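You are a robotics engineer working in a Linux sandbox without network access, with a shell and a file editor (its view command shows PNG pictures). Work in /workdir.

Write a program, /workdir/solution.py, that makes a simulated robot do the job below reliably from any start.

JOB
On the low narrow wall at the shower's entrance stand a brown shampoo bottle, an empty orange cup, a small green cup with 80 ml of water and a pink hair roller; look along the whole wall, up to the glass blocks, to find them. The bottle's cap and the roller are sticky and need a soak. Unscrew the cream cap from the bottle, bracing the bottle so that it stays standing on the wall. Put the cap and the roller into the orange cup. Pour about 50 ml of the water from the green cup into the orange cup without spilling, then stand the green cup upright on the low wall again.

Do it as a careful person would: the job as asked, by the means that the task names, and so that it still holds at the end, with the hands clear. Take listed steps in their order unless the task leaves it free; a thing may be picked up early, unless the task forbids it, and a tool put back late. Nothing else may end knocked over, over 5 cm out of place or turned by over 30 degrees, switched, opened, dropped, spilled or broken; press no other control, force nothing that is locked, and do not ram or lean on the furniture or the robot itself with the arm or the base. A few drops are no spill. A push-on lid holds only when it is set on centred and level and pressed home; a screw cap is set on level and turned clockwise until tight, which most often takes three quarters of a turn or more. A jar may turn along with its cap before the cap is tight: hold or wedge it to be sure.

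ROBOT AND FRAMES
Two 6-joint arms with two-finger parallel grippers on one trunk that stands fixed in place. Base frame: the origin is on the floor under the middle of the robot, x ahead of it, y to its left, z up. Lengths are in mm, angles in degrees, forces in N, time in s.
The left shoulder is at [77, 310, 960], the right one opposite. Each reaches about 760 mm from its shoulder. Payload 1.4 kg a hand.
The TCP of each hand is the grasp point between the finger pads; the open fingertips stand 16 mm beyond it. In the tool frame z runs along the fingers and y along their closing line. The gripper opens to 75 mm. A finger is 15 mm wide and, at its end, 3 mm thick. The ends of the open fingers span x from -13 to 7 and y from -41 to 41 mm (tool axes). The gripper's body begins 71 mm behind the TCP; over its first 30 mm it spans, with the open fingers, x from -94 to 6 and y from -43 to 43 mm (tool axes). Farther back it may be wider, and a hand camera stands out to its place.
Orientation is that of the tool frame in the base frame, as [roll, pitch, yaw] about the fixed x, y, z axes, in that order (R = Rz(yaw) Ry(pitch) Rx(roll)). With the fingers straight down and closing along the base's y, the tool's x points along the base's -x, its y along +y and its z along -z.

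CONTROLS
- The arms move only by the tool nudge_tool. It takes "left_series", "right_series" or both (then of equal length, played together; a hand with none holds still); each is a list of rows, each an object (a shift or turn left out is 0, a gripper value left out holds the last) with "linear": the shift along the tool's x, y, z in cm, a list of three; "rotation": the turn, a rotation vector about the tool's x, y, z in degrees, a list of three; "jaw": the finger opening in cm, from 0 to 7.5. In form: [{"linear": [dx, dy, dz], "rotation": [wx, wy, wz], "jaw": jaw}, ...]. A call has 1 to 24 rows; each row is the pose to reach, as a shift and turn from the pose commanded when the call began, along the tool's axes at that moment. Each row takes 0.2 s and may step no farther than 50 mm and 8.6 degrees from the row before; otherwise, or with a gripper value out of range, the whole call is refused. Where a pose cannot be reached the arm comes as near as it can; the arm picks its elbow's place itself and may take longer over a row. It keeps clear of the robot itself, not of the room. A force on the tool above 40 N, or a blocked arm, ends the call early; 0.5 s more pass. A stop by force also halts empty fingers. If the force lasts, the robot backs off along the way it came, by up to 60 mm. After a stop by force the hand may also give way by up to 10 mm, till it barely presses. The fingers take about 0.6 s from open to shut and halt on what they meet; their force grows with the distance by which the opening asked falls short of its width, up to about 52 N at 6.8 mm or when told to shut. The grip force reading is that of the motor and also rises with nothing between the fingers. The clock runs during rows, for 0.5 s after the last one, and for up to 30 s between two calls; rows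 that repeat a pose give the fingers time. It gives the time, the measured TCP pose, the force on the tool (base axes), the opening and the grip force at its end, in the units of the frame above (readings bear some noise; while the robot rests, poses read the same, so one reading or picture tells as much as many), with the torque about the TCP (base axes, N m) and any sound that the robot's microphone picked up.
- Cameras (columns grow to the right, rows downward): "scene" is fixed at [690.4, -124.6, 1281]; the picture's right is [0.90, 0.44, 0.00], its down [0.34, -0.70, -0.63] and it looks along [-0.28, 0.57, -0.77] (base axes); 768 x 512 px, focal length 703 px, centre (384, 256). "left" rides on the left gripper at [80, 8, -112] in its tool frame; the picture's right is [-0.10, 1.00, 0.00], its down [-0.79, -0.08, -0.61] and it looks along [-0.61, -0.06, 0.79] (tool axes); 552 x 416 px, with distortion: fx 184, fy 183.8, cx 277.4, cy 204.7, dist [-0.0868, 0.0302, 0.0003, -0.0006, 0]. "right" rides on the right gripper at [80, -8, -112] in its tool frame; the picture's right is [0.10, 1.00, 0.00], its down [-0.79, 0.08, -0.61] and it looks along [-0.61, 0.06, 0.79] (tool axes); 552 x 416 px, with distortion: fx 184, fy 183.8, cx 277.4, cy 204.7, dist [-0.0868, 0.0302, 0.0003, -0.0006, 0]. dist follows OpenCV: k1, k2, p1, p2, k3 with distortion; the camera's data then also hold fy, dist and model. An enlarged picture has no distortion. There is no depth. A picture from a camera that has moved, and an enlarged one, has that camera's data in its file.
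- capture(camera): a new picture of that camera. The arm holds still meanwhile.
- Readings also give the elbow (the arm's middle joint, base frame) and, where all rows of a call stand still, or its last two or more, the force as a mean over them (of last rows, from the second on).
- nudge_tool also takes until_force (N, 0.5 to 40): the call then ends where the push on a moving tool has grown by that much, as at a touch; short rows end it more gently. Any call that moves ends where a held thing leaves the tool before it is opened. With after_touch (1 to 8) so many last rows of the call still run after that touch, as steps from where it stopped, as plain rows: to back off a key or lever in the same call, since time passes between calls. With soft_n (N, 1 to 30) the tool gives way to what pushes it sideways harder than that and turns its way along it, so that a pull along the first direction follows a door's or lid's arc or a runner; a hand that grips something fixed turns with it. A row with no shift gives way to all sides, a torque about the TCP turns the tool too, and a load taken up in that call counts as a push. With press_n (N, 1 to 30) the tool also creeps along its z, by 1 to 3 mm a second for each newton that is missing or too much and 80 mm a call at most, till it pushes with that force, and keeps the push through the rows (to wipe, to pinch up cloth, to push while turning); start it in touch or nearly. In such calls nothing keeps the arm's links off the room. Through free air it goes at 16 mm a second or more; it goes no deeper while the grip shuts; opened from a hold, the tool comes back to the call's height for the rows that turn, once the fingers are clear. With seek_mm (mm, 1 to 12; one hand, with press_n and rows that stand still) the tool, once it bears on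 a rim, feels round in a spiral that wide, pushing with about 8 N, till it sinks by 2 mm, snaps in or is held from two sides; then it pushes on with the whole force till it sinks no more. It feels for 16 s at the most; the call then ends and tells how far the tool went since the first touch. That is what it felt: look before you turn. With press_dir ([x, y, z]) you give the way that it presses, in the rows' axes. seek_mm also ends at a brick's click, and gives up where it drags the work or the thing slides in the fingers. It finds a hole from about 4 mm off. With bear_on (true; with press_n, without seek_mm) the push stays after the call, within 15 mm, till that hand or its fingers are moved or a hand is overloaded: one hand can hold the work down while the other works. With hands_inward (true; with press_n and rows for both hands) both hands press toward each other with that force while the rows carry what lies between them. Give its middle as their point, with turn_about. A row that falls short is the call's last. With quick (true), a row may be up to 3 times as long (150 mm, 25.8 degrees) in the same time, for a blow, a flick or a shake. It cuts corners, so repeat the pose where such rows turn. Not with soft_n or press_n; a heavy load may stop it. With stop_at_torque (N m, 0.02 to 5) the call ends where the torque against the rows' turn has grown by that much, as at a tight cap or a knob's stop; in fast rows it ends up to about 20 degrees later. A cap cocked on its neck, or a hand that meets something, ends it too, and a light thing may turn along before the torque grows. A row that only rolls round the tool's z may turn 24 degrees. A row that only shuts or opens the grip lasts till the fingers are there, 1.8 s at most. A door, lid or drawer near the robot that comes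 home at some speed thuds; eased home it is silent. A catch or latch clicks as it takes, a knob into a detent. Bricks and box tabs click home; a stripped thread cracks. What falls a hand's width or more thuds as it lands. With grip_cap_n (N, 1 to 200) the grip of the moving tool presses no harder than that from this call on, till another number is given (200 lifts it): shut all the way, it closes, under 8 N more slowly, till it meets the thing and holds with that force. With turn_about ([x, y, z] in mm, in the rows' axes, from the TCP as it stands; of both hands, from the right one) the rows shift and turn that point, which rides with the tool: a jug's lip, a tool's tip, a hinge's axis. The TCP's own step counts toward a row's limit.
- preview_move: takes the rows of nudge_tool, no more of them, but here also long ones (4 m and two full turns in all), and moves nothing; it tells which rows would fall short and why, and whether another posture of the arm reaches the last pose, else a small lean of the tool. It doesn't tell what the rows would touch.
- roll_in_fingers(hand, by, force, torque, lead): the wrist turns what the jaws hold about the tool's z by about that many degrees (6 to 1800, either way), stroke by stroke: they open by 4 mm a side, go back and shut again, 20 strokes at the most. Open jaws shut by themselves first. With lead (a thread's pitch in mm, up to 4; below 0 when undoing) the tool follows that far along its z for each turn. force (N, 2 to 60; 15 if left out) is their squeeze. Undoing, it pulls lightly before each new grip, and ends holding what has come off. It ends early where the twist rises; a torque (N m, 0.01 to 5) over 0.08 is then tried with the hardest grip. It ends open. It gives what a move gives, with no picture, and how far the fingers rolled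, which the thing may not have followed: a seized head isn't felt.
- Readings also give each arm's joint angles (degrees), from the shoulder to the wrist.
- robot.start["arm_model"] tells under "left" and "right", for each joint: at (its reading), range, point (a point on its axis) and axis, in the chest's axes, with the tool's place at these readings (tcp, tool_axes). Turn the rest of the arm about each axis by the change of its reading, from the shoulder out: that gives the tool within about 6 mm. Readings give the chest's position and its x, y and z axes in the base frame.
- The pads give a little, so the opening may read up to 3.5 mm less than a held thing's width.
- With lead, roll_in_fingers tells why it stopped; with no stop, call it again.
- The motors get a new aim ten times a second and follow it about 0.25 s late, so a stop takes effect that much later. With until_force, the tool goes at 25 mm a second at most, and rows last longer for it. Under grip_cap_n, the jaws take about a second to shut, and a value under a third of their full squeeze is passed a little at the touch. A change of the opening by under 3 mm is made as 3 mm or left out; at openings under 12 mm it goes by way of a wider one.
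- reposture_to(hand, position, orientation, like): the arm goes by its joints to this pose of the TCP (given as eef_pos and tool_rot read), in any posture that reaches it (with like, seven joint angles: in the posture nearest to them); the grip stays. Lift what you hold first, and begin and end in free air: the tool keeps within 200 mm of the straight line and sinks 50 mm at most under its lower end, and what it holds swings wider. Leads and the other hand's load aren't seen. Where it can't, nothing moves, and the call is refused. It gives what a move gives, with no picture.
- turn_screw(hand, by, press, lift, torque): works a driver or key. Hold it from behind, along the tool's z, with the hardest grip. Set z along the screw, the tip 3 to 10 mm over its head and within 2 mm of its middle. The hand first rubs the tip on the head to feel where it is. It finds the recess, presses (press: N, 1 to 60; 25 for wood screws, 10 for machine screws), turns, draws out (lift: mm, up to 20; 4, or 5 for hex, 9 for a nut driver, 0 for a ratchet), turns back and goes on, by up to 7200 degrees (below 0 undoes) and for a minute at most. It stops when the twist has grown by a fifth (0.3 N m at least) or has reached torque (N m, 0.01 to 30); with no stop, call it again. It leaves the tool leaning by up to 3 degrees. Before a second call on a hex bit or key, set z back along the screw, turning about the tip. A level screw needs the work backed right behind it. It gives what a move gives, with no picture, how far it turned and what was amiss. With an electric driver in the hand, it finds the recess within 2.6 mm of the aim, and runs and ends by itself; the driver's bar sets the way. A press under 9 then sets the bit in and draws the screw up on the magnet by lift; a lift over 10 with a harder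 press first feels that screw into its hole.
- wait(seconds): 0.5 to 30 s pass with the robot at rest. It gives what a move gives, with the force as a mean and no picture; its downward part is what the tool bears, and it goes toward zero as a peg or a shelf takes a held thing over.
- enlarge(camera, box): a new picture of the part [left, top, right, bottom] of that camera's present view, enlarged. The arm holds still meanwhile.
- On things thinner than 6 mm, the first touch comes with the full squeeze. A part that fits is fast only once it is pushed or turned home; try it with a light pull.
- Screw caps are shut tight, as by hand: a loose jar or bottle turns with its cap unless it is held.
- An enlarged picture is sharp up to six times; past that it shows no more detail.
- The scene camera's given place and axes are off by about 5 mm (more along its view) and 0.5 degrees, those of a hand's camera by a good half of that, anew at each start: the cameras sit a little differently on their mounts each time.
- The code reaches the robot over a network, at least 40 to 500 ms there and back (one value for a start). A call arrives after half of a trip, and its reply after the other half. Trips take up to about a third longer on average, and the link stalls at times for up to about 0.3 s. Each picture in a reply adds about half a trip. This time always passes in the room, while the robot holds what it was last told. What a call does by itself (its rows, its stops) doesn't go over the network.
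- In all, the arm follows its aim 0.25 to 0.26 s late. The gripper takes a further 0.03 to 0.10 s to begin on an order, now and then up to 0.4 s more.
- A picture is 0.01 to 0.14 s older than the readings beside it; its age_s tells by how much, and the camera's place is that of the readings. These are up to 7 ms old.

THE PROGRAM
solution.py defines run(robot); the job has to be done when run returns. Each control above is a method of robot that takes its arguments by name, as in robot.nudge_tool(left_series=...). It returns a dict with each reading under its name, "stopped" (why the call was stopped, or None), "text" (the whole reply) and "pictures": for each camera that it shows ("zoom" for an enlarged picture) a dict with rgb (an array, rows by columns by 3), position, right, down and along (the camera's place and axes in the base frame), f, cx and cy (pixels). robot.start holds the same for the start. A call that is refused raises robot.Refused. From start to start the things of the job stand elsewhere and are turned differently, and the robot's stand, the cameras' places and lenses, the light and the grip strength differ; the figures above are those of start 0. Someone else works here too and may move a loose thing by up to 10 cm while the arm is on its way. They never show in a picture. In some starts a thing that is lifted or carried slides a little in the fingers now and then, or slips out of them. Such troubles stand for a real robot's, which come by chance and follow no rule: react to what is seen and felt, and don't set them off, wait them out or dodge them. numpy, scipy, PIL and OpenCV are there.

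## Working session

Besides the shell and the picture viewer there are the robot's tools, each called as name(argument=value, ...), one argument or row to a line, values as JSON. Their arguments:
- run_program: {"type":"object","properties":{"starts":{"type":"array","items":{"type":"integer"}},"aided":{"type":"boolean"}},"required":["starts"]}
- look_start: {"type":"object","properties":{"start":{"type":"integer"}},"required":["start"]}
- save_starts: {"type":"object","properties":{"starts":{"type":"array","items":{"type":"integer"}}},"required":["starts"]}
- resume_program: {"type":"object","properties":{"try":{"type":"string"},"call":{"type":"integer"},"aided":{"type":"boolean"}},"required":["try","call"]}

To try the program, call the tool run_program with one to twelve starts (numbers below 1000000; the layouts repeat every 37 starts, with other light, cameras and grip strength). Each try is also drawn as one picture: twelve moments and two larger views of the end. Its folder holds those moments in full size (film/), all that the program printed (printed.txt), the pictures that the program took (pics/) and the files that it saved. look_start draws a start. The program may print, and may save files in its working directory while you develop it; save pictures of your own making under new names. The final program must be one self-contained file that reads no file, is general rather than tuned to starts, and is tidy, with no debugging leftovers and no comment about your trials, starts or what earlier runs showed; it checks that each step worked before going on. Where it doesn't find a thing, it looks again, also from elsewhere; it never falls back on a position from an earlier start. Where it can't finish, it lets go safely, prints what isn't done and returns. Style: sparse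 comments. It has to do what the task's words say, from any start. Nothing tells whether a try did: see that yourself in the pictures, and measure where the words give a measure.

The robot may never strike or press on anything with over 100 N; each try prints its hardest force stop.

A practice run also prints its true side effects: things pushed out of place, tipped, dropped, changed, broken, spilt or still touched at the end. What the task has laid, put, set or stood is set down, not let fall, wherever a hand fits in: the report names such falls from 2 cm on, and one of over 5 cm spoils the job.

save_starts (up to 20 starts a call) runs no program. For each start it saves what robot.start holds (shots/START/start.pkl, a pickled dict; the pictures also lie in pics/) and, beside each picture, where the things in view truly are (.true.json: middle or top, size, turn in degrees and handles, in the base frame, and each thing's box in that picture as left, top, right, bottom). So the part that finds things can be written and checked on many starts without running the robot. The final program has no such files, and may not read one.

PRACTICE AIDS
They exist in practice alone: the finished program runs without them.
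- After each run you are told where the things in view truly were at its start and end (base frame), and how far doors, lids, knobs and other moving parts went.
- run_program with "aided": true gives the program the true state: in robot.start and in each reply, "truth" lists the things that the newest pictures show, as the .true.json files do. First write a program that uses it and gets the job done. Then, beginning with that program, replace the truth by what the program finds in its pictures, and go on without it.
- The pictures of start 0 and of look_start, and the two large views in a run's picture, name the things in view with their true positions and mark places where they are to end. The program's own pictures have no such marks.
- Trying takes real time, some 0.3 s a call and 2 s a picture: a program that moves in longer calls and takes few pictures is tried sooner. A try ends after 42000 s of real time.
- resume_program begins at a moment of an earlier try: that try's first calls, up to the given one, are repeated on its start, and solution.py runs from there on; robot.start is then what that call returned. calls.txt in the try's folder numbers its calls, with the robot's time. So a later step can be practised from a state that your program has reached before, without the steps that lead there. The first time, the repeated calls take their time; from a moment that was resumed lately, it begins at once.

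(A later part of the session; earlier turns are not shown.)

```bash
cd /workdir/dev; cat geo.py vis.py fit.py
```

```text
import collections
import contextlib
import functools
import itertools

import cv2
import numpy as np
from scipy.spatial import ConvexHull, cKDTree
from scipy.spatial.transform import Rotation

UP = np.array([0.0, 0.0, 1.0])


class Trouble(Exception):
    """A step that could not be done."""


class NoWay(Trouble):
    """A goal that an arm has no clear way to."""


@contextlib.contextmanager
def supposing(subject, **values):
    before = {name: getattr(subject, name) for name in values}
    vars(subject).update(values)
    try:
        yield
    finally:
        vars(subject).update(before)


def unit(v):
    v = np.asarray(v, float)
    return v / np.linalg.norm(v, axis=-1, keepdims=True)


def turn(vector):
    return cv2.Rodrigues(np.radians(np.asarray(vector, float)))[0]


def turn_of(R):
    return Rotation.from_matrix(R).as_rotvec(degrees=True)


def upright(columns):
    u, _, vt = np.linalg.svd(np.column_stack(columns))
    return u @ vt


def bearing(v):
    return np.degrees(np.arctan2(v[1], v[0]))


def wrap(angle, period=360.0):
    return (angle + period / 2) % period - period / 2


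def grid(*axes):
    return np.stack(np.meshgrid(*axes, indexing="ij"), -1).reshape(-1, len(axes)).astype(float)


def ramp(x, low, high):
    return np.clip((x - low) / (high - low), 0, 1)




def corner(*excess):
    """Signed distance to a solid from the distances to its faces."""
    return np.sqrt(sum(np.maximum(e, 0) ** 2 for e in excess)) + np.minimum(functools.reduce(np.maximum, excess), 0)


def box_distance(X, low, high):
    return corner(*(np.maximum(low[i] - X[..., i], X[..., i] - high[i]) for i in range(3)))
def lathe(*rings, power=2.0):
    """Corner points of a convex solid; a ring is (height, radius) or (height, half length, half width)."""
    t = np.linspace(0, 2 * np.pi, 32, endpoint=False)
    c, s = (np.sign(w) * np.abs(w) ** (2 / power) for w in (np.cos(t), np.sin(t)))
    return np.vstack([np.c_[r[1] * c, r[-1] * s, np.full(32, float(r[0]))] for r in rings])


SHAPES = {
    "orange": [("orange", lathe((0, 27.9), (95, 34)))],
    "green": [("green", lathe((0, 24.5), (60, 29.9)))],
    "roller": [("pink", lathe((0, 19.2), (2, 19.2))), ("pink", lathe((2, 17.5), (58, 17.5))),
               ("pink", lathe((58, 19.2), (60, 19.2)))],
    "bottle": [("brown", lathe((0, 32.2, 19), (4, 34, 20.7), (139.5, 34, 20.7), (150, 30.6, 18.5),
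                               (158, 23.6, 14), (162, 14, 9), power=2.3)),
               ("cream", lathe((164.6, 15.5), (183.4, 15.5), (185.4, 14)))],
    "cap": [("cream", lathe((0, 15.5), (18.8, 15.5), (20.8, 14)))],
}
GREEN_RIM = [("rim", lathe((60, 29.9)))]

# Colour, narrowest and widest radius, height.
SIZES = {"orange": ("orange", 27.9, 34, 95), "green": ("green", 24.5, 29.9, 60), "roller": ("pink", 17.5, 19.2, 60),
         "bottle": ("brown", 20.7, 34, 158), "cap": ("cream", 15.5, 15.5, 20.8)}

# Hue, hue tolerance, saturation ramp, and a channel mix that drops at the outline.
COLOURS = {
    "orange": (28, 11, (0.3, 0.5), (1, 0, -1)),
    "brown": (13, 8, (0.3, 0.5), (1, -0.6, -0.4)),
    "green": (130, 25, (0.18, 0.32), (-0.6, 1, -0.4)),
    "rim": (130, 25, (0.18, 0.32), (-0.6, 1, -0.4)),
    "pink": (322, 30, (0.05, 0.11), (0.55, -1, 0.45)),
    "cream": (52, 30, (0.005, 0.025), (0.3, 0.5, 0)),
    "dark": (0, 180, (-2, -1), (-0.3, -0.5, -0.2)),
}


class Thing:
    def __init__(self, name, p, R=None, parts=None):
        self.name, self.parts = name, list(parts or SHAPES[name])
        self.p = np.array(p, float)
        self.R = np.eye(3) if R is None else R

    def solids(self):
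        return [(colour, points @ self.R.T + self.p) for colour, points in self.parts]

    def copy(self):
        return Thing(self.name, self.p, self.R.copy(), self.parts)

    def out_of(self, p, R):
        """The thing in the world, if it lies so in the frame p, R."""
        return Thing(self.name, p + R @ self.p, R @ self.R, self.parts)

    def into(self, p, R):
        return Thing(self.name, (self.p - p) @ R, R.T @ self.R, self.parts)

    def moved(self, p, yaw=0.0):
        return Thing(self.name, p, turn(yaw * UP) @ self.R, self.parts)

    def distance(self, X):
        _, narrow, wide, height = SIZES[self.name]
        x, y, z = np.moveaxis((X - self.p) @ self.R, -1, 0)
        out = np.hypot(x, y)
        if self.name == "bottle":
            size = (np.abs(x / wide) ** 2.3 + np.abs(y / narrow) ** 2.3 + 1e-9) ** (-1 / 2.3)
            side = out * (1 - size * np.interp(z, (140, 150, 158), (1, 0.9, 0.7)))
            return np.minimum(corner(side, z - height), corner(out - 15.5, z - 186))
        side = out - np.interp(z, (0, height), (narrow, wide))
        return corner(np.abs(side + 1.75) - 1.75 if self.name == "orange" else side, z - height)


def sample(image, q, border=cv2.BORDER_CONSTANT):
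    flat = np.nan_to_num(np.clip(q.reshape(-1, 2), -9e3, 9e3)).astype(np.float32)
    count = len(flat)
    flat = np.vstack([flat, np.zeros((-count % 1024, 2), np.float32)]).reshape(-1, 1024, 2)
    out = cv2.remap(image, flat, None, cv2.INTER_LINEAR, borderMode=border)
    return out.reshape(-1, *image.shape[2:])[:count].reshape(q.shape[:-1] + image.shape[2:])


class View:
    """A picture without distortion and the pose of its camera."""

    def __init__(self, picture):
        self.raw = np.ascontiguousarray(picture["rgb"])
        self.f = picture["f"]
        self.centre = np.array([picture["cx"], picture["cy"]]) - 0.5
        self.p = np.array(picture["position"], float)
        self.R = upright([picture["right"], picture["down"], picture["along"]])
        rgb = self.raw.astype(np.float32)
        grey = rgb.mean(2)
        plain = (grey > 40) & (grey < 235) & (np.ptp(rgb, axis=2) < 0.22 * grey)
        cast = np.median(rgb[plain] / grey[plain, None], axis=0) if plain.sum() > 500 else 1
        cast = 1 + (cast - 1) * ramp(rgb.max(2, keepdims=True), 255, 200)
        self.rgb = cv2.GaussianBlur((rgb / cast).astype(np.float32), (0, 0), 0.7)
        self.hsv = cv2.cvtColor(self.rgb, cv2.COLOR_RGB2HSV)
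        self.free = np.zeros(grey.shape, np.float32)
        self.free[2:-2, 2:-2] = 1
        self.near = np.full(grey.shape, 1e4, np.float32)
        self.maps = {}

    def project(self, X):
        d = (X - self.p) @ self.R
        return d[..., :2] / np.maximum(d[..., 2:], 1) * self.f + self.centre

    def frame(self, points):
        """The part of the picture that holds the points."""
        q, size = self.project(points), np.array(self.free.shape[::-1]) - 1
        half = np.minimum(size * max(np.ptp(q, axis=0) / size) / 2 + 4, size / 2)
        middle = np.clip((q.min(0) + q.max(0)) / 2, half, size - half)
        return np.r_[middle - half, middle + half].astype(int).tolist()

    def rays(self, q):
        return np.c_[(q - self.centre) / self.f, np.ones(len(q))]

    def likeness(self, colour):
        if colour not in self.maps:
            hue, tolerance, saturation, _ = COLOURS[colour]
            h, s, v = cv2.split(self.hsv)
            like = ramp(np.abs(wrap(h - hue)), tolerance + 7, tolerance) * ramp(s, *saturation)
            if colour == "cream":
                like *= ramp(s, 0.36, 0.26) * ramp(v, 60, 100)
            else:
                like *= ramp(v, 130, 40) if colour == "dark" else ramp(s * v, 6, 14)
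            self.maps[colour] = like.astype(np.float32)
        return self.maps[colour]

    def hull(self, points):
        """Corners of a solid's outline, or None if it is not ahead of the camera."""
        points = points[(points - self.p) @ self.R[:, 2] > 8]
        if len(points) < 4:
            return None
        return points[cv2.convexHull(self.project(points).astype(np.float32), returnPoints=False)[:, 0]]

    def paint(self, image, points, value, margin=0):
        corners = self.hull(points)
        if corners is not None:
            polygon = np.clip(self.project(corners), -9e3, 9e3).round().astype(np.int32)
            cv2.fillConvexPoly(image, polygon, value)
            if margin:
                cv2.polylines(image, [polygon], True, value, 2 * margin)

    def cover(self, centres, radii):
        """Note balls that hide what lies behind them."""
        depth = (centres - self.p) @ self.R[:, 2]
        spots = np.clip(self.project(centres), -9e3, 9e3).round().astype(int)
        for i in np.argsort(-depth):
            if depth[i] > radii[i]:
                cv2.circle(self.near, spots[i].tolist(), int(radii[i] * self.f / depth[i]), float(depth[i]), -1)

    def shows(self, X):
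        q = self.project(X)
        return (sample(self.free, q) > 0.99) & (sample(self.near, q) > (X - self.p) @ self.R[:, 2])

    def outline(self, thing, others):
        """Per part: colour, the points of its outline that nothing hides, and their normals in the picture."""
        shown = self.free.copy()
        distance = lambda t: np.linalg.norm((t.p - self.p)[:2])
        for other in others:
            if other.name != thing.name and distance(other) < distance(thing):
                for _, points in other.solids():
                    self.paint(shown, points, 0, 2)
        solids = thing.solids()
        found = []
        for i, (colour, points) in enumerate(solids):
            corners = self.hull(points)
            if corners is None or ((points - self.p) @ self.R[:, 2]).min() < 20:
                continue
            corners = np.vstack([corners, corners[:1]])
            steps = np.diff(self.project(corners), axis=0)
            run = np.r_[0, np.cumsum(np.hypot(*steps.T) + 1e-6)]
            at = np.linspace(0, run[-1], int(np.clip(run[-1] / 3, 16, 110)), endpoint=False)
            k = np.searchsorted(run, at, "right") - 1
            X = corners[k] + (corners[k + 1] - corners[k]) * ((at - run[k]) / np.diff(run)[k])[:, None]
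            normals = unit(steps[k] + 1e-9) @ np.array([[0, -1], [1, 0]])
            seen = shown.copy()
            for j, (other_colour, other_points) in enumerate(solids):
                if j != i and colour not in ("cream", "rim"):
                    self.paint(seen, other_points, 0, 2 if other_colour == "cream" else 0)
            keep = (sample(seen, self.project(X) + normals) > 0.99) & self.shows(X)
            if keep.any():
                found.append((colour, X[keep], normals[keep]))
        return found

    def edges(self, colour, X, normals, reach):
        """How far along each normal the colour ends, and where such an end was found."""
        t = np.arange(-reach - 6, reach + 6.1, 0.5)
        q = self.project(X)[:, None] + normals[:, None] * t[:, None]
        like = sample(self.likeness(colour), q)
        key = sample(self.rgb, q) @ np.array(COLOURS[colour][3], np.float32)
        clear = sample(self.free, q)[:, 12:-12] > 0.99
        window = lambda a, shift: a[:, 12 + shift:len(t) - 12 + shift]
        inside = (window(like, -3) + window(like, -5) + window(like, -7)) / 3
        outside = np.minimum(window(like, 6), window(like, 9))
        drop = window(key, -1) - window(key, 1)
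        if colour == "cream":
            drop = np.abs(drop)
        score = drop * inside * (1 - outside * (0.7 if colour in ("cream", "dark", "rim") else 1))
        t = t[12:-12]
        k = np.clip((score * clear / (1 + (t / reach) ** 2)).argmax(1), 1, len(t) - 2)
        i = np.arange(len(X))
        for _ in range(2):
            k = np.clip(k + np.argmax([drop[i, k - 1], drop[i, k], drop[i, k + 1]], 0) - 1, 1, len(t) - 2)
        a, b, c = drop[i, k - 1], drop[i, k], drop[i, k + 1]
        offset = t[k] + 0.25 * np.clip((a - c) / np.minimum(a - 2 * b + c, -1e-6), -1, 1)
        return offset, (score[i, k] > 1.5) & clear[i, k] & (b >= np.maximum(a, c))

    def lines(self):
        return cv2.createLineSegmentDetector().detect(cv2.cvtColor(self.raw, cv2.COLOR_RGB2GRAY))[0]

    def align(self, room, scales):
        """Turn the camera till the straight edges in view run along the room's axes."""
        if self.lines is None:
            return np.zeros((3, 3))
        a, b = self.lines[:, 0, :2].astype(float), self.lines[:, 0, 2:].astype(float)
        length = np.hypot(*(a - b).T)
        keep = (length > 14) & (sample(self.free, (a + b) / 2) > 0.5)
        a, b, noise = self.rays(a[keep]), self.rays(b[keep]), np.hypot(0.15, 12 / length[keep])
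        normal, middle, i = unit(np.cross(a, b)), unit(a + b), np.arange(len(a))
        for scale in np.repeat(scales, 2):
            axes = self.R.T @ room
            sine = np.sqrt(np.maximum(1 - (middle @ axes) ** 2, 0.02))
            errors = np.degrees(normal @ axes / sine)
            k = np.abs(errors).argmin(1)
            J = np.cross(normal @ self.R.T, room.T[k]) / sine[i, k][:, None]
            w = 1 / noise ** 2 / (1 + (errors[i, k] / np.hypot(scale, noise)) ** 2) ** 2
            information = J.T @ (J * w[:, None])
            self.R = turn(-np.linalg.solve(information + np.eye(3), J.T @ (w * errors[i, k]))) @ self.R
        return information


Match = collections.namedtuple("Match", "share hits total")


def fit(view, things, leeway, others=(), camera=None, reaches=(8, 5, 3, 2, 2)):
    """Move the things, and the camera if its covariance is given, till the outlines lie on the edges.

    leeway holds for each thing how far it may shift (mm) and turn (degrees).
    Returns for each thing how much of its outline matches, and the camera's remaining covariance.
    """
    size = 6 * len(things) + 6
    prior = np.diag(np.r_[np.full(6, 1e8), 1 / np.maximum(np.ravel(leeway), 1e-4) ** 2])
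    if camera is not None:
        prior[:6, :6] = np.linalg.inv(camera)
    moved = np.zeros(size)
    for reach in reaches:
        H, g, matches = prior.copy(), -prior @ moved, []
        for i, thing in enumerate(things):
            hits = total = 0
            scale = view.f / np.linalg.norm(thing.p + 40 * UP - view.p)
            for colour, X, normals in view.outline(thing, [*things, *others]):
                offset, found = view.edges(colour, X, normals, max(reach, reach * scale))
                d = (X - view.p) @ view.R
                slope = np.c_[normals, -(normals * d[:, :2]).sum(1) / d[:, 2]] * view.f / d[:, 2:] @ view.R.T
                J = np.zeros((len(X), size))
                J[:, :6] = -np.c_[slope, np.radians(np.cross(X - view.p, slope))]
                J[:, 6 * i + 6:6 * i + 12] = np.c_[slope, np.radians(np.cross(X - thing.p, slope))]
                noise = 0.35 + 0.3 * scale
                w = found / (1 + (offset / (noise * reach / 1.5)) ** 2) / noise ** 2 / 3
                H += J.T @ (J * w[:, None])
                g += J.T @ (w * offset)
                hits, total = hits + int(np.sum(found & (np.abs(offset) < 2 * noise))), total + len(X)
            matches.append(Match(hits / max(total, 1), hits, total))
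        step = np.linalg.solve(H, g)
        moved += step
        for body, change in zip([view, *things], step.reshape(-1, 6)):
            body.p, body.R = body.p + change[:3], turn(change[3:]) @ body.R
    return matches, np.linalg.inv(H)[:6, :6]


def sound(match):
    return match.share > 0.55 and match.hits >= 18 or match.share > 0.36 and match.hits >= 26


def refit(view, thing, leeway, others=(), reaches=(8, 5, 3, 2, 2), extra=()):
    """A fitted copy of a thing, and its match. Against the light the green cup shows only as a dark shape."""
    fitted = Thing(thing.name, thing.p, thing.R, [*thing.parts, *extra])
    (match,), _ = fit(view, [fitted], [leeway], others, reaches=reaches)
    if thing.name == "green" and not sound(match):
        shape = Thing(thing.name, thing.p, thing.R, [("dark", points) for _, points in thing.parts])
        (shape_match,), _ = fit(view, [shape], [leeway], others, reaches=reaches)
        if shape_match.share > 0.6:
            fitted, match = shape, shape_match
    return Thing(thing.name, fitted.p, fitted.R, thing.parts), match


def standing(thing, shift):
    return [shift, shift, 0, 0, 0, 3 * shift * (thing.name == "bottle")]


def resemblance(view, name, spots):
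    """How much the picture looks like that thing standing at each of the spots."""
    colour, narrow, wide, height = SIZES[name]
    side = unit(np.cross(UP, spots - view.p))[:, None]
    rise = np.array([0.05, 0.25, 0.5, 0.85, 0.93])[:, None] * height * UP
    like = view.likeness(colour)
    seen = lambda across: sample(like, view.project(spots[:, None] + rise + across * side))
    inside = sum(seen(k * narrow) for k in (-0.85, -0.4, 0.4, 0.85)) / 4
    if name == "bottle":
        inside[:, 1:3] = inside[:, [0, 3]]
    score = (inside - 0.4 * (seen(wide + 7) + seen(-wide - 7))).mean(1)
    if name == "bottle":
        score += 0.2 * sample(view.likeness("cream"), view.project(spots + 178 * UP)) * (inside.mean(1) > 0.1)
    return score


def find(view, model, spots, others=()):
    """The best match for a thing among the spots, or None."""
    score = resemblance(view, model.name, spots)
    best, best_share = None, 0.5
    for _ in range(4):
        k = score.argmax()
        if score[k] < 0.12 or best_share > 0.8:
            break
        score[np.linalg.norm(spots - spots[k], axis=1) < 25] = 0
        for yaw in range(-60, 91, 30) if model.name == "bottle" else [0]:
            thing = model.copy()
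            thing.p, thing.R = spots[k].copy(), turn(yaw * UP) @ thing.R
            (match,), _ = fit(view, [thing], [standing(thing, 20)], others, reaches=(12, 8, 5, 3, 2, 2))
            if sound(match) and match.share > best_share:
                best, best_share = thing, match.share
    return best


def waterline(view, cup):
    """The height at which the grey water meets the green cup's far side, or None."""
    heights = np.arange(3, 58, 0.25)
    away = aim(bearing(cup.p - view.p) + np.arange(-20, 21, 5), 0)[..., 2]
    X = cup.p + heights[:, None, None] * UP + (23.3 + 0.09 * heights)[:, None, None] * away
    at_rim = X + (view.p - X) * (cup.p[2] + 60 - X[..., 2:]) / (view.p[2] - X[..., 2:])
    open_to_view = np.linalg.norm((at_rim - cup.p)[..., :2], axis=-1).max(1) < 26
    heights, X = heights[open_to_view], X[open_to_view]
    saturation = np.median(sample(view.hsv[..., 1], view.project(X)), axis=1)
    rise = saturation[8:] - saturation[:-8]
    k = rise.argmax()
    if rise[k] < 0.15 or not view.shows(X[k:k + 9]).all():
        return None
    return np.interp((saturation[k] + saturation[k + 8]) / 2, np.sort(saturation[k:k + 9]), heights[k:k + 9])


def shows_inside(view, cup, name):
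    """Whether the roller, or the cap as a pale patch on the floor, shows in the orange cup from right above."""
    disc = grid(np.arange(-24, 25), np.arange(-24, 25), [24])
    q = view.project(cup.p + disc[np.hypot(*disc[:, :2].T) < 24])
    _, saturation, value = sample(view.hsv, q).T
    like = sample(view.likeness("pink"), q) if name == "roller" else (saturation < 0.52) & (value > 30)
    return like.mean() > 0.15


def room_bearing(view):
    """The bearing of the room's walls; the view's camera is levelled by them."""
    given = view.R

    def support(guess):
        view.R = given
        return np.trace(view.align(turn(guess * UP), (2, 1, 0.5)))

    guess = max(range(0, 90, 5), key=support)
    view.R = given
    view.align(turn(guess * UP), (2, 1, 0.6, 0.4, 0.3))
    swing = turn_of(view.R @ given.T)[2]
    view.R = turn(-swing * UP) @ view.R
    return guess - swing


def find_wall(view, R, near, span, step):
    """Score and middle of the wall's top, two dark tiles in a white frame, with its long side along R's x."""
    u, v = (np.arange(-a - b, a + b + 0.1, step) for a, b in zip(span, (260, 42)))
    X = (near + grid(u, v, [0]) @ R.T).reshape(len(u), len(v), 3)
    shade = np.log(sample(view.rgb, view.project(X)).min(-1) + 10)
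    seen, k = view.shows(X), round(2 / step)
    index = lambda mm, half: round((mm + half) / step)
    score = 0
    for axis, edges in ((0, ((-249, -1), (53, 1), (59, -1), (235, 1))), (1, ((-33, -1), (33, 1)))):
        rise = np.clip(np.roll(shade, -k, axis) - np.roll(shade, k, axis), -1, 1)
        rise = np.tanh(4 * rise) * np.roll(seen, -k, axis) * np.roll(seen, k, axis)
        template = np.zeros((index(260, 260) + 1, index(42, 42) + 1), np.float32)
        for at, sign in edges:
            if axis == 0:
                template[index(at, 260), index(-28, 42):index(28, 42)] = 2 * sign
            else:
                template[index(-245, 260):index(230, 260), index(at, 42)] = sign
        score = score + cv2.matchTemplate(rise.astype(np.float32), template, cv2.TM_CCORR) * step / 1400
    score = cv2.GaussianBlur(score, (0, 0), 1 / step)
    i, j = np.unravel_index(score.argmax(), score.shape)
    return score[i, j], near + R @ [i * step - span[0], j * step - span[1], 0]


def post_contrast(view, R, middle):
    """How plainly the white edges of the glass wall rise from the end of the wall that R's x points to."""
    contrast = 0
    for v in (-38, 38):
        foot = middle + R @ [247, v, 0]
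        across = np.arange(-14, 15)[:, None, None] * unit(np.cross(UP, foot - view.p))
        X = foot + across + np.arange(20, 300, 5)[:, None] * UP
        shade = np.log(sample(view.rgb, view.project(X)).min(-1) + 10)
        rise = (np.tanh(3 * (shade[4:] - shade[:-4])) * view.shows(X)[4:] * view.shows(X)[:-4]).mean(1)
        contrast += np.ptp(rise) / 4
    return contrast
```

```bash
cd /workdir/dev; cat kin.py room.py arm.py
```

```text
def hand_solids(opening):
    """Convex pieces of the hand in its tool frame."""
    block = lambda x, y, z: grid(x, y, z)
    solids = [block((-94, 6.5), (-43, 43), (-86, -62)), block((-94, -72), (-12, 12), (-107, -86)),
              lathe((-192, 29), (-86, 29)) + [-44.5, 0, 0]]
    for side in (1, -1):
        for profile in ([(6.5, 16, 3), (-6.5, 16, 3), (6.5, -10, 7), (-29, -10, 7)],
                        [(6.5, -10, 7), (-29, -10, 7), (6.5, -50, 22), (-68, -50, 22)],
                        [(6.5, -50, 22), (-58, -40, 18), (-94, -52, 22), (-94, -70, 22), (6.5, -70, 22)]):
            solids.append(np.array([(x, side * (opening / 2 + k * thick), z)
                                    for x, z, thick in profile for k in (0, 1)]))
    return solids


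def finger_outlines(opening):
    """The fingers as the hand's camera sees them; a level is (z, far x, inner y, outer y)."""
    levels = (16, -6.5, 0.03, 1.82), (-12, -31, 0.48, 6.95), (-40, -58, 1.5, 18.7)
    return [("dark", np.array([(x, side * (opening / 2 + y), z) for z, far, *ys in pair for x in (6.5, far) for y in ys]))
            for side in (1, -1) for pair in itertools.pairwise(levels)]


@functools.lru_cache
def hand_points(opening):
    """Points strewn over the hand's surface, with its camera."""
    points = []
    for solid in hand_solids(opening) + [grid((68, 100), (-19, 19), (-134, -101)), grid((-15, 70), (-12, 12), (-124, -114))]:
        hull = ConvexHull(solid)
        for corners in solid[hull.simplices]:
            n = int(np.linalg.norm(corners - np.roll(corners, 1, 0), axis=1).max() / 8) + 1
            points += [np.array([i, j, n - i - j]) @ corners / n for i in range(n + 1) for j in range(n + 1 - i)]
    points = np.array(points)
    cell = np.where(points[:, 2:] > -30, 5, 13)
    order = np.argsort(-np.linalg.norm(points - [-25, 0, -60], axis=1))
    return points[order][np.unique(np.c_[np.floor(points / cell), cell][order], axis=0, return_index=True)[1]]


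class Chain:
    """Closed-form kinematics. The angles are heading, shoulder, elbow, wrist pitch, wrist swing and roll."""

    def __init__(self, model, chest):
        at, point = model["at"], np.array(model["point"]) + chest
        axes = np.array(model["tool_axes"])
        self.base = np.r_[point[0, :2], point[1, 2]]
        self.lead = np.linalg.norm(point[1] - self.base)
        self.upper = np.linalg.norm(point[3] - point[1])
        fore = point[4] - point[3]
        self.fore = np.linalg.norm(fore)
        self.crook = at[1] + at[3] - np.degrees(np.arccos(fore[2] / self.fore))
        swing_axis = np.array(model["axis"][5])
        wrist = point[5] + swing_axis * ((point[4] - point[5]) @ swing_axis)
        self.wrist = np.linalg.norm(wrist - point[4])
        self.tool = axes @ (np.array(model["tcp"]) + chest - wrist) * [1, 0, 1]
        span = np.array(model["range"])
        self.low = np.r_[-110, span[1, 0], self.crook + 12, span[4, 0], span[5, 0] - 90, span[6, 0]]
        self.high = np.r_[110, span[1, 1], span[3, 1], span[4, 1], span[5, 1] - 90, span[6, 1]]

    @staticmethod
    def plane(heading):
        ahead = np.stack([np.cos(heading), np.sin(heading), 0 * heading], -1)
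        return ahead, np.cross(UP, ahead), lambda a: ahead * np.sin(a)[..., None] + UP * np.cos(a)[..., None]

    def forward(self, q):
        """Tool position and axes, and the joints' places and axes."""
        heading, shoulder, elbow, pitch, swing, roll = np.moveaxis(np.radians(q), -1, 0)
        ahead, left, along = self.plane(heading)
        S = self.base + self.lead * ahead
        E = S + self.upper * along(shoulder)
        K = E + self.fore * along(shoulder + elbow - np.radians(self.crook))
        d, n = along(shoulder + elbow + pitch), along(shoulder + elbow + pitch + np.pi / 2)
        W = K + self.wrist * d
        z = d * np.cos(swing)[..., None] + left * np.sin(swing)[..., None]
        x = n * np.cos(roll)[..., None] + np.cross(z, n) * np.sin(roll)[..., None]
        R = np.stack([x, np.cross(z, x), z], -1)
        places = np.stack([self.base + 0 * S, S, E, K, W, W], -2)
        return W + R @ self.tool, R, places, np.stack([UP + 0 * S, left, left, left, -n, z], -2)

    def inverse(self, p, R):
        W = p - R @ self.tool - self.base
        heading = np.arctan2(W[..., 1], W[..., 0])
        ahead, left, along = self.plane(heading)
        x, z = R[..., 0], R[..., 2]
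        dot = lambda a, b: (a * b).sum(-1)
        swing = np.arcsin(np.clip(dot(z, left), -1, 1))
        tilt = np.pi + np.arctan2(-dot(z, ahead), -z[..., 2])
        n = along(tilt + np.pi / 2)
        roll = np.arctan2(dot(x, np.cross(z, n)), dot(x, n))
        K = W - self.wrist * along(tilt) - self.lead * ahead
        cosine = (dot(K, K) - self.upper ** 2 - self.fore ** 2) / (2 * self.upper * self.fore)
        bend = np.arccos(np.clip(cosine, -1, 1))
        shoulder = np.arctan2(dot(K, ahead), K[..., 2]) - np.arctan2(
            self.fore * np.sin(bend), self.upper + self.fore * np.cos(bend))
        elbow = bend + np.radians(self.crook)
        return np.degrees(np.stack([heading, shoulder, elbow, tilt - shoulder - elbow, swing, roll], -1))

    def leeway(self, q):
        """By how many degrees the angles keep inside their ranges."""
        return np.minimum(q - self.low, self.high - q).min(-1)

    def torques(self, q, load):
        """What gravity asks of each joint (N m) with that load (kg) in the fingers."""
        p, R, places, axes = self.forward(q)
        E, K, W = (places[..., i, :] for i in (2, 3, 4))
        masses = ((p, load, 6), (p + R @ [-40, 0, -115], 1.0, 6), (W, 0.4, 4), (K, 0.5, 3), ((E + K) / 2, 0.5, 3),
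                  (E, 1.2, 2))
        levers = np.cross(axes, UP)
        return sum(9.81e-3 * mass * ((X[..., None, :] - places) * levers).sum(-1) * (np.arange(6) < joints)
                   for X, mass, joints in masses)

    def links(self, q):
        """Centres and radii of balls that fill the arm's links, as wide as the robot's own guard takes them."""
        _, _, places, axes = self.forward(q)
        S, E, K, W = (places[..., i, :] for i in (1, 2, 3, 4))
        left, back = axes[..., 1, :], -axes[..., 4, :]
        knee = E - 55 * np.cross(left, unit(K - E))
        housings = (E, 20, 40), (knee + 0.15 * (K - knee), 45, 43), (knee + 0.29 * (K - knee), 18, 34), (K, 9, 43)
        balls = [(centre + side * half * left, radius) for centre, half, radius in housings for side in (1, -1)]
        balls += [(S + k * (E - S), 39) for k in np.linspace(0.25, 0.85, 6)] + [(knee, 36)]
        balls += [(knee + k * (K - knee), 37) for k in np.linspace(0.43, 0.85, 4)]
        balls += [((K + W) / 2 - 45 * back, 33), (W - 30 * back, 37), (W - 59 * back, 39)]
        return np.stack([b[0] for b in balls], -2), np.array([b[1] for b in balls], float)


def aim(heading, pitch, roll=0.0):
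    """Tool axes with the fingers pointing toward heading, pitch degrees below level, the camera underneath."""
    angles = np.stack(np.broadcast_arrays(heading, 90.0 + np.asarray(pitch), roll), -1)
    return Rotation.from_euler("ZYZ", angles.reshape(-1, 3), degrees=True).as_matrix().reshape(
        angles.shape[:-1] + (3, 3))




def surface(thing):
    """Points over the outside of a thing."""
    rings = [points.reshape(-1, 32, 3)[:, ::2] for _, points in thing.solids()]
    return np.vstack([np.linspace(a, b, int(np.linalg.norm(b[0] - a[0]) / 12) + 2).reshape(-1, 3)
                      for ring in rings for a, b in itertools.pairwise(ring)])


WALL_HEIGHT = 440.0
WALL_END = 245.0
STANDING = ("orange", "green", "roller", "bottle")

# Boxes in the wall's frame: x along it toward the glass blocks, z up from its top.
FURNITURE = {"wall": ((-255, -40, -500), (WALL_END, 40, 0)), "glass": ((WALL_END, -42, -500), (2000, 42, 2000)),
             "washer": ((-1200, -1200, -500), (-360, -310, 415)), "vanity": ((-1200, 560, -500), (2000, 1200, 430))}


class Room:
    """The low wall, the things that stand on it, and the scene camera that watches them."""

    def __init__(self, robot):
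        self.robot, self.arms = robot, []
        self.things, self.sighted = {}, {}
        self.cap_tight, self.guard = True, 10.0
        self.level = np.eye(3)
        self.origin = self.R = self.eye = self.box = None

    def spot(self, u, v=0.0, z=0.0):
        return self.origin + np.stack(np.broadcast_arrays(u, v, z), -1) @ self.R.T

    def local(self, X):
        return (X - self.origin) @ self.R

    def along(self, thing):
        return self.local(thing.p)[0]

    def distance(self, X, spare):
        """Distance to what stands in the room; spare names what may come nearer, and by how much."""
        Y = self.local(X)
        gaps = [box_distance(Y, *box) + spare.get(name, 0) for name, box in FURNITURE.items()]
        gaps += [thing.distance(X) + spare.get(name, 0) for name, thing in self.things.items()]
        return functools.reduce(np.minimum, gaps)

    def mask(self, view, arms):
        for arm in arms:
            centres, radii = arm.cloud(arm.q)
            view.cover(centres, radii + 9 + arm.vagueness())
        if self.R is not None and self.local(view.p)[0] > WALL_END:
            view.paint(view.free, self.spot(*grid([WALL_END], [-42, 42], np.arange(0, 1000, 50)).T), 0, 2)

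    def scene(self, box=None):
        reply = self.robot.enlarge(camera="scene", box=box) if box else self.robot.capture(camera="scene")
        view = View(reply["pictures"]["zoom" if box else "scene"])
        view.R = self.level @ view.R
        self.mask(view, self.arms)
        return view

    def locate_wall(self):
        self.level = np.eye(3)
        view = self.eye = self.scene()
        given = view.R
        heading = room_bearing(view)
        self.level = view.R @ given.T
        spots = grid(np.arange(180, 820, 6), np.arange(-500, 700, 6), [WALL_HEIGHT])
        found = [thing for thing in (find(view, Thing(name, UP), spots) for name in STANDING[:3]) if thing]
        for thing in found:
            for _, points in thing.solids():
                view.paint(view.free, points, 0, 2)
        best = 0.6
        for thing, quarter in itertools.product(found, range(4)):
            R = turn((heading + 90 * quarter) * UP)
            score, middle = find_wall(view, R, thing.p, (240, 40), 1)
            if score > 0.25 and score + post_contrast(view, R, middle) > best:
                best, self.origin, self.R = score + post_contrast(view, R, middle), middle, R
        if self.R is not None:
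            self.box = view.frame(self.spot(*grid((-270, 260), (-60, 60), (0, 195)).T))
        return self.R is not None

    def search(self, view, name):
        """Look for a thing all along the wall."""
        spots = self.spot(*grid(np.arange(-248, 232, 4), np.arange(-32, 33, 4)).T)
        known = self.things.get(name)
        thing = find(view, known or Thing(name, UP), spots, [t for t in self.things.values() if t is not known])
        if thing and known and thing.R[:, 0] @ known.R[:, 0] < 0:
            thing = thing.moved(thing.p, 180)
        return thing if thing and abs(self.local(thing.p)[1]) < 42 else None

    def survey(self, names):
        """Check the things' places with the scene camera; returns those that are seen."""
        view, seen = self.scene(self.box), set()
        for name in names:
            known, thing = self.things.get(name), None
            if known:
                thing, match = refit(view, known, standing(known, 4), self.things.values(), (4, 3, 2, 2))
            if not (known and sound(match) and match.share > 0.5):
                thing = self.search(view, name)
            if not thing:
                continue
            seen.add(name)
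            if known and min(np.linalg.norm(thing.p - p) for p in (known.p, self.sighted.get(name, known.p))) < 4:
                self.sighted.setdefault(name, thing.p)
            else:
                self.things[name], self.sighted[name] = thing, thing.p
        return seen


WHOLE_PICTURE = [0, 0, 552, 416]
TABLE = ((-75, -422, 797), (160, 422, 857))
CAMERA = np.array([80.0, 0, -112])
HELD_LEEWAY = np.array([1, 0.25, 1, 0.4, 1, 0.4])
FRICTION = np.array([0.2, 0.7, 0.3, 0.3, 0.3, 0.25])
SOFTNESS = np.array([0.72, 0.72, 0.72, 5.5, 5.5, 5.5])

# What sets an arm off its readings: joint offsets, sag per N m, the shoulder's shift and its tilt.
FLAWS = np.r_[np.zeros(6), 0, 0.04, 0.04, 0.48, 1.3, 0, np.zeros(3), 0, -0.97, 0]
SPREAD = np.r_[2.4, 0.9, 0.9, 2.5, 1.3, 1.4, 0, 0.05, 0.05, 0.1, 0.5, 0, 12, 7, 3, 0.25, 0.3, 0]
DRIFT = np.r_[0, 0, 0, 0.12, 0.12, 0.12, np.zeros(6), 0.6, 0.6, 0.6, np.zeros(3)]
USUAL_TORQUES = np.array([0, 11, 3, 0.5, 0, 0])


def difference(pose, other):
    return np.r_[pose[0] - other[0], turn_of(pose[1] @ other[1].T)]


def carried(points, p, R):
    return points @ np.swapaxes(R, -1, -2) + p[..., None, :]


def nearest(X, points, radius):
    """Distances to the nearest of some balls; infinite where they are too far to matter."""
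    return cKDTree(points).query(X, distance_upper_bound=radius + 80)[0] - radius


def chained(stops):
    return np.vstack([np.linspace(a, b, int(np.abs(b - a).max() / 1.5) + 2) for a, b in itertools.pairwise(stops)])


def explore(start, goal, free, low, high):
    """A path of angles, found by growing random trees from both ends till they meet; or None."""
    chance, trees = np.random.default_rng(0), ([[start]], [[goal]])
    for trial in range(250):
        target = np.clip(start + chance.random() * (goal - start) + chance.normal(size=6) * 35, low, high)
        branches = []
        for tree in trees[::1 if trial % 2 else -1]:
            branch = min(tree, key=lambda stops: np.abs(stops[-1] - target).sum())
            path = chained([branch[-1], target])
            steps = np.argmin(np.r_[free(path), False])
            target = path[max(steps - 1, 0)]
            branches.append(branch + [target])
            if steps > 2:
                tree.append(branches[-1])
        if steps == len(path):
            first, second = branches[::1 if trial % 2 else -1]
            stops = list(chained(first + second[-2::-1])[:-1]) + [goal]
            for _ in range(40):
                i, j = sorted(chance.integers(len(stops), size=2))
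                cut = chained([stops[i], stops[j]])
                if j > i + 2 and free(cut).all():
                    stops[i:j + 1] = cut
            return np.array(stops)
    return None


class Arm:
    """An arm that learns from its camera where it truly is. q are its angles as read; poses are true ones."""

    def __init__(self, robot, room, side):
        self.robot, self.room, self.side = robot, room, side
        self.chain = Chain(robot.start["arm_model"][side], np.array(robot.start["chest position"]))
        self.flaws, self.doubt = FLAWS.copy(), np.diag(SPREAD ** 2)
        self.mount, self.droop, self.slack = np.zeros(3), np.zeros(6), 0.0
        self.held, self.held_match, self.mount_match = None, None, 0.6
        self.load, self.push, self.width, self.way_out, self.parked = 0.0, 0.0, 0.0, None, False
< truncated lines 304-357 >
... view.p, view.R = p + R @ view.p, R @ view.R
        return view

    def calibrate(self):
        """Find how the camera sits on its mount from where the open fingertips show."""
        view = self.picture([180, 130, 375, 277])
        view.paint(view.free, grid((-94, 6.5), (-70, 70), (-90, -37)), 0)
        fingers = Thing("fingers", np.zeros(3), parts=finger_outlines(self.opening))
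        (match,), _ = fit(view, [fingers], [[4, 4, 4, 0, 0, 0]], reaches=(8, 6, 4, 3, 2, 2))
        if match.share > self.mount_match:
            self.mount, self.mount_match = self.mount - fingers.p, match.share

    def check_held(self, view):
        """See how the held thing lies in the fingers, where it may have slid down, and mask it."""
        held, down, tries = self.held, -self.place()[1][2], []
        rim = GREEN_RIM if held.name == "green" and (view.p - held.p) @ held.R[:, 2] > 85 else []
        for slide, leeway in (0, 2), (2, 8), (9, 8), (16, 8):
            thing, match = refit(view, held.moved(held.p + slide * down), leeway * HELD_LEEWAY, extra=rim)
            tries.append((match.hits - leeway - slide / 5, thing, match))
        _, thing, self.held_match = max(tries, key=lambda tried: tried[0])
        if sound(self.held_match):
            self.held = thing
        for _, solid in self.held.solids():
            view.paint(view.free, solid, 0, 5)

    def look(self):
        """Correct the arm's model and the things' places by a picture; returns it and the things' matches."""
        view, room = self.picture(), self.room
        if self.held:
            self.check_held(view)
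        for solid in hand_solids(self.opening):
            view.paint(view.free, solid, 0, 5)
        offset, axes = view.p, view.R

        def camera(flaws):
            p, R = self.place(flaws=flaws)
            return p + R @ offset, R @ axes

        def settle_view():
            view.p, view.R = camera(self.flaws)
            A = self.slopes(camera)
            return A @ self.doubt @ A.T

        self.doubt = self.doubt + np.diag(DRIFT ** 2)
        spread = settle_view()
        room.mask(view, [arm for arm in room.arms if arm is not self])
        lines = view.align(room.R, (4, 2, 1, 0.6, 0.4) if np.trace(spread[3:, 3:]) > 1 else (1, 0.6, 0.4))
        noise = np.eye(6) * 1e6
        noise[3:, 3:] = np.linalg.inv(lines + 0.1 * np.eye(3)) + 0.02 * np.eye(3)
        self.learn(camera, (view.p, view.R), noise)
        spread = settle_view()

        things = [thing.copy() for thing in room.things.values()]
        reach = np.sqrt(np.trace(spread[:3, :3]))
        if reach > 4:
            shifts = grid(*[np.linspace(-2.2 * reach, 2.2 * reach, 13)] * 3)
            score = sum(resemblance(view, thing.name, thing.p - shifts) for thing in things)
            view.p = view.p + shifts[np.argmax(score - 0.01 * (shifts ** 2).sum(1) / reach ** 2)]
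        for reaches in (12, 8, 5, 3, 2), (3, 2, 2):
            if things:
                matches, noise = fit(view, things, [standing(thing, 2) for thing in things], room.things.values(),
                                     4 * spread, reaches)
                things = [thing for thing, match in zip(things, matches) if sound(match)]
        if things:
            self.learn(camera, (view.p, view.R), noise)
        settle_view()
        matches = {}
        for name, known in room.things.items():
            thing, matches[name] = refit(view, known, standing(known, 2), room.things.values(), (5, 3, 2, 2))
            if sound(matches[name]) and matches[name].hits > 30:
                room.things[name] = thing
        return view, matches

    def hand(self, opening, thin):
        return hand_points(5 * round((self.opening if opening is None else opening) / 5))[::thin]

    def cloud(self, q, opening=None, thin=1):
        """Centres and radii of balls that make up the hand, what it holds, and the links."""
        points = self.hand(opening, thin)
        if self.held:
            points = np.vstack([points, surface(self.held)[::thin]])
        centres, radii = self.chain.links(q + self.bend(q, self.flaws))
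        centres = (centres - self.chain.base) @ turn(self.flaws[15:]).T + self.chain.base + self.flaws[12:15]
        return np.concatenate([carried(points, *self.place(q)), centres], -2), np.r_[np.zeros(len(points)), radii - 3]

    def as_read(self, q, opening=None, thin=1):
        """Points of the fingers and of the hand's body, and the links' balls, where the readings have them."""
        points = self.hand(opening, thin)
        X = carried(points, *self.chain.forward(q)[:2])
        return X[..., points[:, 2] > -62, :], X[..., points[:, 2] <= -62, :], *self.chain.links(q)

    def ease(self, q):
        """By how much the angles keep off the joints' ends (degrees) and the robot's own table (about as many)."""
        centres, radii = self.chain.links(q)
        hand = carried(self.hand(75, 12), *self.chain.forward(q)[:2])
        table = np.minimum((box_distance(centres, *TABLE) - radii).min(-1), box_distance(hand, *TABLE).min(-1) - 16)
        return np.minimum(self.chain.leeway(q), (table - 2) / 2)

    def clearance(self, q, opening=None, thin=1, **spare):
        X, radii = self.cloud(q, opening, thin)
        gap = (self.room.distance(X, spare) - 1.2 * radii).min(-1)
        for arm in self.room.arms:
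            if arm is not self:
                Y, reach = arm.cloud(arm.q)
                apart = np.minimum(nearest(X, Y[reach == 0], 3), nearest(X, Y[reach > 0], 39)) - radii
                gap = np.minimum.reduce([gap, apart.min(-1), self.berth(arm, q, opening, thin)])
        return gap

    def berth(self, other, q, opening, thin):
        """How far the robot's own guard is from halting the arms. It goes by the readings and lets fingers meet."""
        fingers, body, centres, radii = self.as_read(q, opening, thin)
        its_fingers, its_body, its_centres, _ = other.as_read(other.q)
        its_hand = np.vstack([its_fingers, its_body])
        gap = lambda X, hand: np.minimum(nearest(X, hand, 0), nearest(X, its_centres, 42))
        gaps = gap(fingers, its_body), gap(body, its_hand), gap(centres, its_hand) - radii
        return np.concatenate(gaps, -1).min(-1) - self.room.guard

    def nudge(self, rows, **options):
        reply = self.robot.nudge_tool(**{self.side + "_series": rows}, **options)
        self.read(reply)
        self.parked, short = False, "out of reach" in reply["text"]
        if short:
            self.order, self.adrift = self.chain.forward(self.q + self.droop)[:2], True
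            self.room.guard += 4 * ("other arm" in reply["text"])
        for arm in self.room.arms:
            arm.read(reply)
            if reply["stopped"]:
                arm.order, arm.droop, arm.push, arm.adrift = arm.chain.forward(arm.q)[:2], np.zeros(6), 0.0, False
        if reply["stopped"]:
            raise Trouble(f"the {self.side} arm was stopped: {reply['stopped']}")
        return not short

    def anchor(self):
        """Rows count from the commanded pose. Once a row has fallen short that is unknown, so set it outright."""
        p, R = self.order = self.chain.forward(self.q + self.droop)[:2]
        with contextlib.suppress(self.robot.Refused):
            self.read(self.robot.reposture_to(hand=self.side, position=p.tolist(), like=self.joints,
                                              orientation=Rotation.from_matrix(R).as_euler("xyz", degrees=True).tolist()))
            self.adrift = False

    def rows(self, orders):
        (p0, R0), (p, R) = self.order, self.chain.forward(orders)[:2]
        turns = turn_of(R0.T @ R)
        for before, after in itertools.pairwise(turns):
            if np.linalg.norm(after - before) > 180:
                after -= 360 * unit(after)
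        return [{"linear": shift.tolist(), "rotation": vector.tolist()} for shift, vector in zip((p - p0) @ R0 / 10, turns)]

    def allowed(self, path):
        """Whether the robot would run the whole path of angles."""
        stops = path[np.unique(np.linspace(0, len(path) - 1, 24).astype(int))] + self.droop
        return "short" not in self.robot.preview_move(**{self.side + "_series": self.rows(stops)})["text"]

    def send(self, goals):
        """One call through the goals, with the orders leading each joint by what its friction takes."""
        if self.adrift:
            self.anchor()
        gap = self.chain.inverse(*self.order) - self.q
        lead = np.clip(gap - self.droop, -FRICTION, FRICTION)
        self.droop, orders = gap - lead, []
        for step, goal in zip(np.diff(np.vstack([self.q, goals]), axis=0), goals):
            lead = np.clip(lead + 10 * step, -FRICTION, FRICTION)
            self.slack = np.clip(self.slack + step[0], -0.15, 0.15)
            orders.append(goal + lead + self.droop)
        leap = difference(self.chain.forward(orders[0]), self.order)
        if np.linalg.norm(leap[:3]) > 45 or np.linalg.norm(leap[3:]) > 8.4:
            self.command(np.linspace(self.q + gap, orders[0], 13)[1:])
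        self.command(np.array(orders))
        if self.held and not self.grips():
            raise Trouble(f"the {self.held.name} slipped from the fingers")

    def command(self, orders):
        if not self.nudge(self.rows(orders)):
            raise Trouble(f"the {self.side} arm fell short of its goal")
        self.order = self.chain.forward(orders[-1])[:2]
        if np.abs(orders[-1] - self.q - self.droop).max() > 7:
            raise Trouble(f"something holds the {self.side} arm back")

    def grips(self):
        return self.opening > self.width - 5

    def follow(self, path, pace):
        """Run along a path of angles, by at most pace mm a row, starting and ending softly."""
        p, R = self.chain.forward(path)[:2]
        turns = np.linalg.norm(turn_of(R[1:] @ R[:-1].transpose(0, 2, 1)), axis=1)
        run = np.r_[0, np.cumsum(np.maximum(np.linalg.norm(np.diff(p, axis=0), axis=1), 5 * turns) / pace + 1e-6)]
        calls = int(run[-1] / 14) + 1
        t = np.linspace(0, 1, int(1.5 * run[-1] / calls) + 4)[1:]
        for k in range(calls):
            at = (k + t * t * (3 - 2 * t)) * run[-1] / calls
            self.send(np.column_stack([np.interp(at, run, angles) for angles in path.T]))

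    def straight(self, start, end, long_way=False):
        """Angles along the straight way between two poses."""
        twist = difference(end, start)
        if long_way:
            twist[3:] *= 1 - 360 / max(np.linalg.norm(twist[3:]), 1)
        t = np.linspace(0, 1, int(max(np.linalg.norm(twist[:3]), 3 * np.linalg.norm(twist[3:])) / 10) + 3)[:, None]
        return self.solve(start[0] + t * twist[:3],
                          Rotation.from_rotvec(t * twist[3:], degrees=True).as_matrix() @ start[1])

    def sweep(self, places, turns, pace):
        self.follow(np.vstack([self.q, self.solve(places, turns)[1:]]), pace)

    def upright_at(self, foot, R):
        """The tool pose near R that has the held thing upright, with its foot there."""
        R = turn(np.degrees(np.cross(R @ self.held.R[:, 2], UP))) @ R
        return foot - R @ self.held.p, R

    def line(self, p, R, pace=10, within=None):
        """Go straight to a pose, and correct what is left till it is within so many mm."""
        self.follow(self.straight(self.place(), (p, R)), pace)
        for _ in range(4 if within else 0):
            miss = difference((p, R), self.place())
            if np.linalg.norm(miss[:3]) < within and np.linalg.norm(miss[3:]) < within:
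                break
            self.send(np.tile(self.solve(p, R), (2, 1)))

    def rise(self, height, **options):
        p, R = self.place()
        self.line(p + height * UP, R, **options)

    def give(self, force, q=None):
        """By how much the soft joints give to a downward force (N) on the hand."""
        q = self.q if q is None else q
        return SOFTNESS * (self.chain.torques(q, force / 9.81) - self.chain.torques(q, 0))

    def strain(self, angles):
        self.send(self.q + np.linspace(0.125, 1, 8)[:, None] * angles)

    def bear_down(self, force):
        self.strain(self.give(force - self.push))
        self.push = force

    def keeps_upright(self):
        return self.held is not None and self.held.name not in ("cap", "roller")

    def ways(self, goal):
        """Plain paths to the goal: direct, or up, across and down. What the hand holds stays upright."""
        start, end = self.place(), self.place(goal)
        for inward, rise in itertools.product((0, 25, 50), (None, 0, 20, 45, 80, 130)):
            stops = [] if rise is None else [
                (np.r_[p[:2], max(start[0][2], end[0][2]) + rise] + inward * self.room.R[:, 1], R) for p, R in (start, end)]
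            legs = list(itertools.pairwise([start, *stops, end]))
            if not self.keeps_upright():
                yield chained([self.q, *(self.solve(*stop) for stop in stops), goal])
            for long_way in (False, True) if self.keeps_upright() else ():
                yield np.vstack([self.straight(a, b, long_way and i == len(legs) // 2) for i, (a, b) in enumerate(legs)])

    def route(self, goal):
        ends = np.array([self.q, goal])
        near, eased = self.clearance(ends, thin=2), min(1, self.ease(ends).min() - 1)

        def free(path, margin):
            apart = np.abs(path[:, None] - ends).max(-1)
            good = self.ease(path) > eased
            if good.any():
                wanted = np.minimum(margin, (near - 3 + 0.6 * apart[good]).min(1))
                good[good] = self.clearance(path[good], thin=2) > wanted
            return good

        def options(margin):
            for path in self.ways(goal):
                if np.abs(np.diff(path, axis=0)).max() < 15 and all(free(path[k::4], margin).all() for k in (2, 0)):
                    yield path
            if not self.keeps_upright():
                yield explore(self.q, goal, lambda q: free(q, margin), self.chain.low, self.chain.high)

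        paths = (path for margin in np.array([18, 8]) + self.vagueness() for path in options(margin))
        return next((path for path in paths if path is not None and self.allowed(path)), None)

    def travel(self, goals, marks=None, pace=28):
        """Go to a goal, or to the best of several that there is a clear way to; returns its index."""
        for k in [...] if marks is None else np.argsort(-marks)[:6]:
            path = self.route(goals[k])
            if path is not None:
                break
        else:
            raise NoWay(f"there is no clear way for the {self.side} arm")
        if not self.held:
            self.droop = np.zeros(6)
        self.follow(path, pace)
        self.doubt = self.doubt + np.diag(DRIFT ** 2) * min(4, np.abs(path[-1] - path[0]).sum() / 40)
        return k

    def jaw(self, opening, force=200):
        self.nudge([{"jaw": opening / 10}] * 3, grip_cap_n=force)
        return self.opening
```

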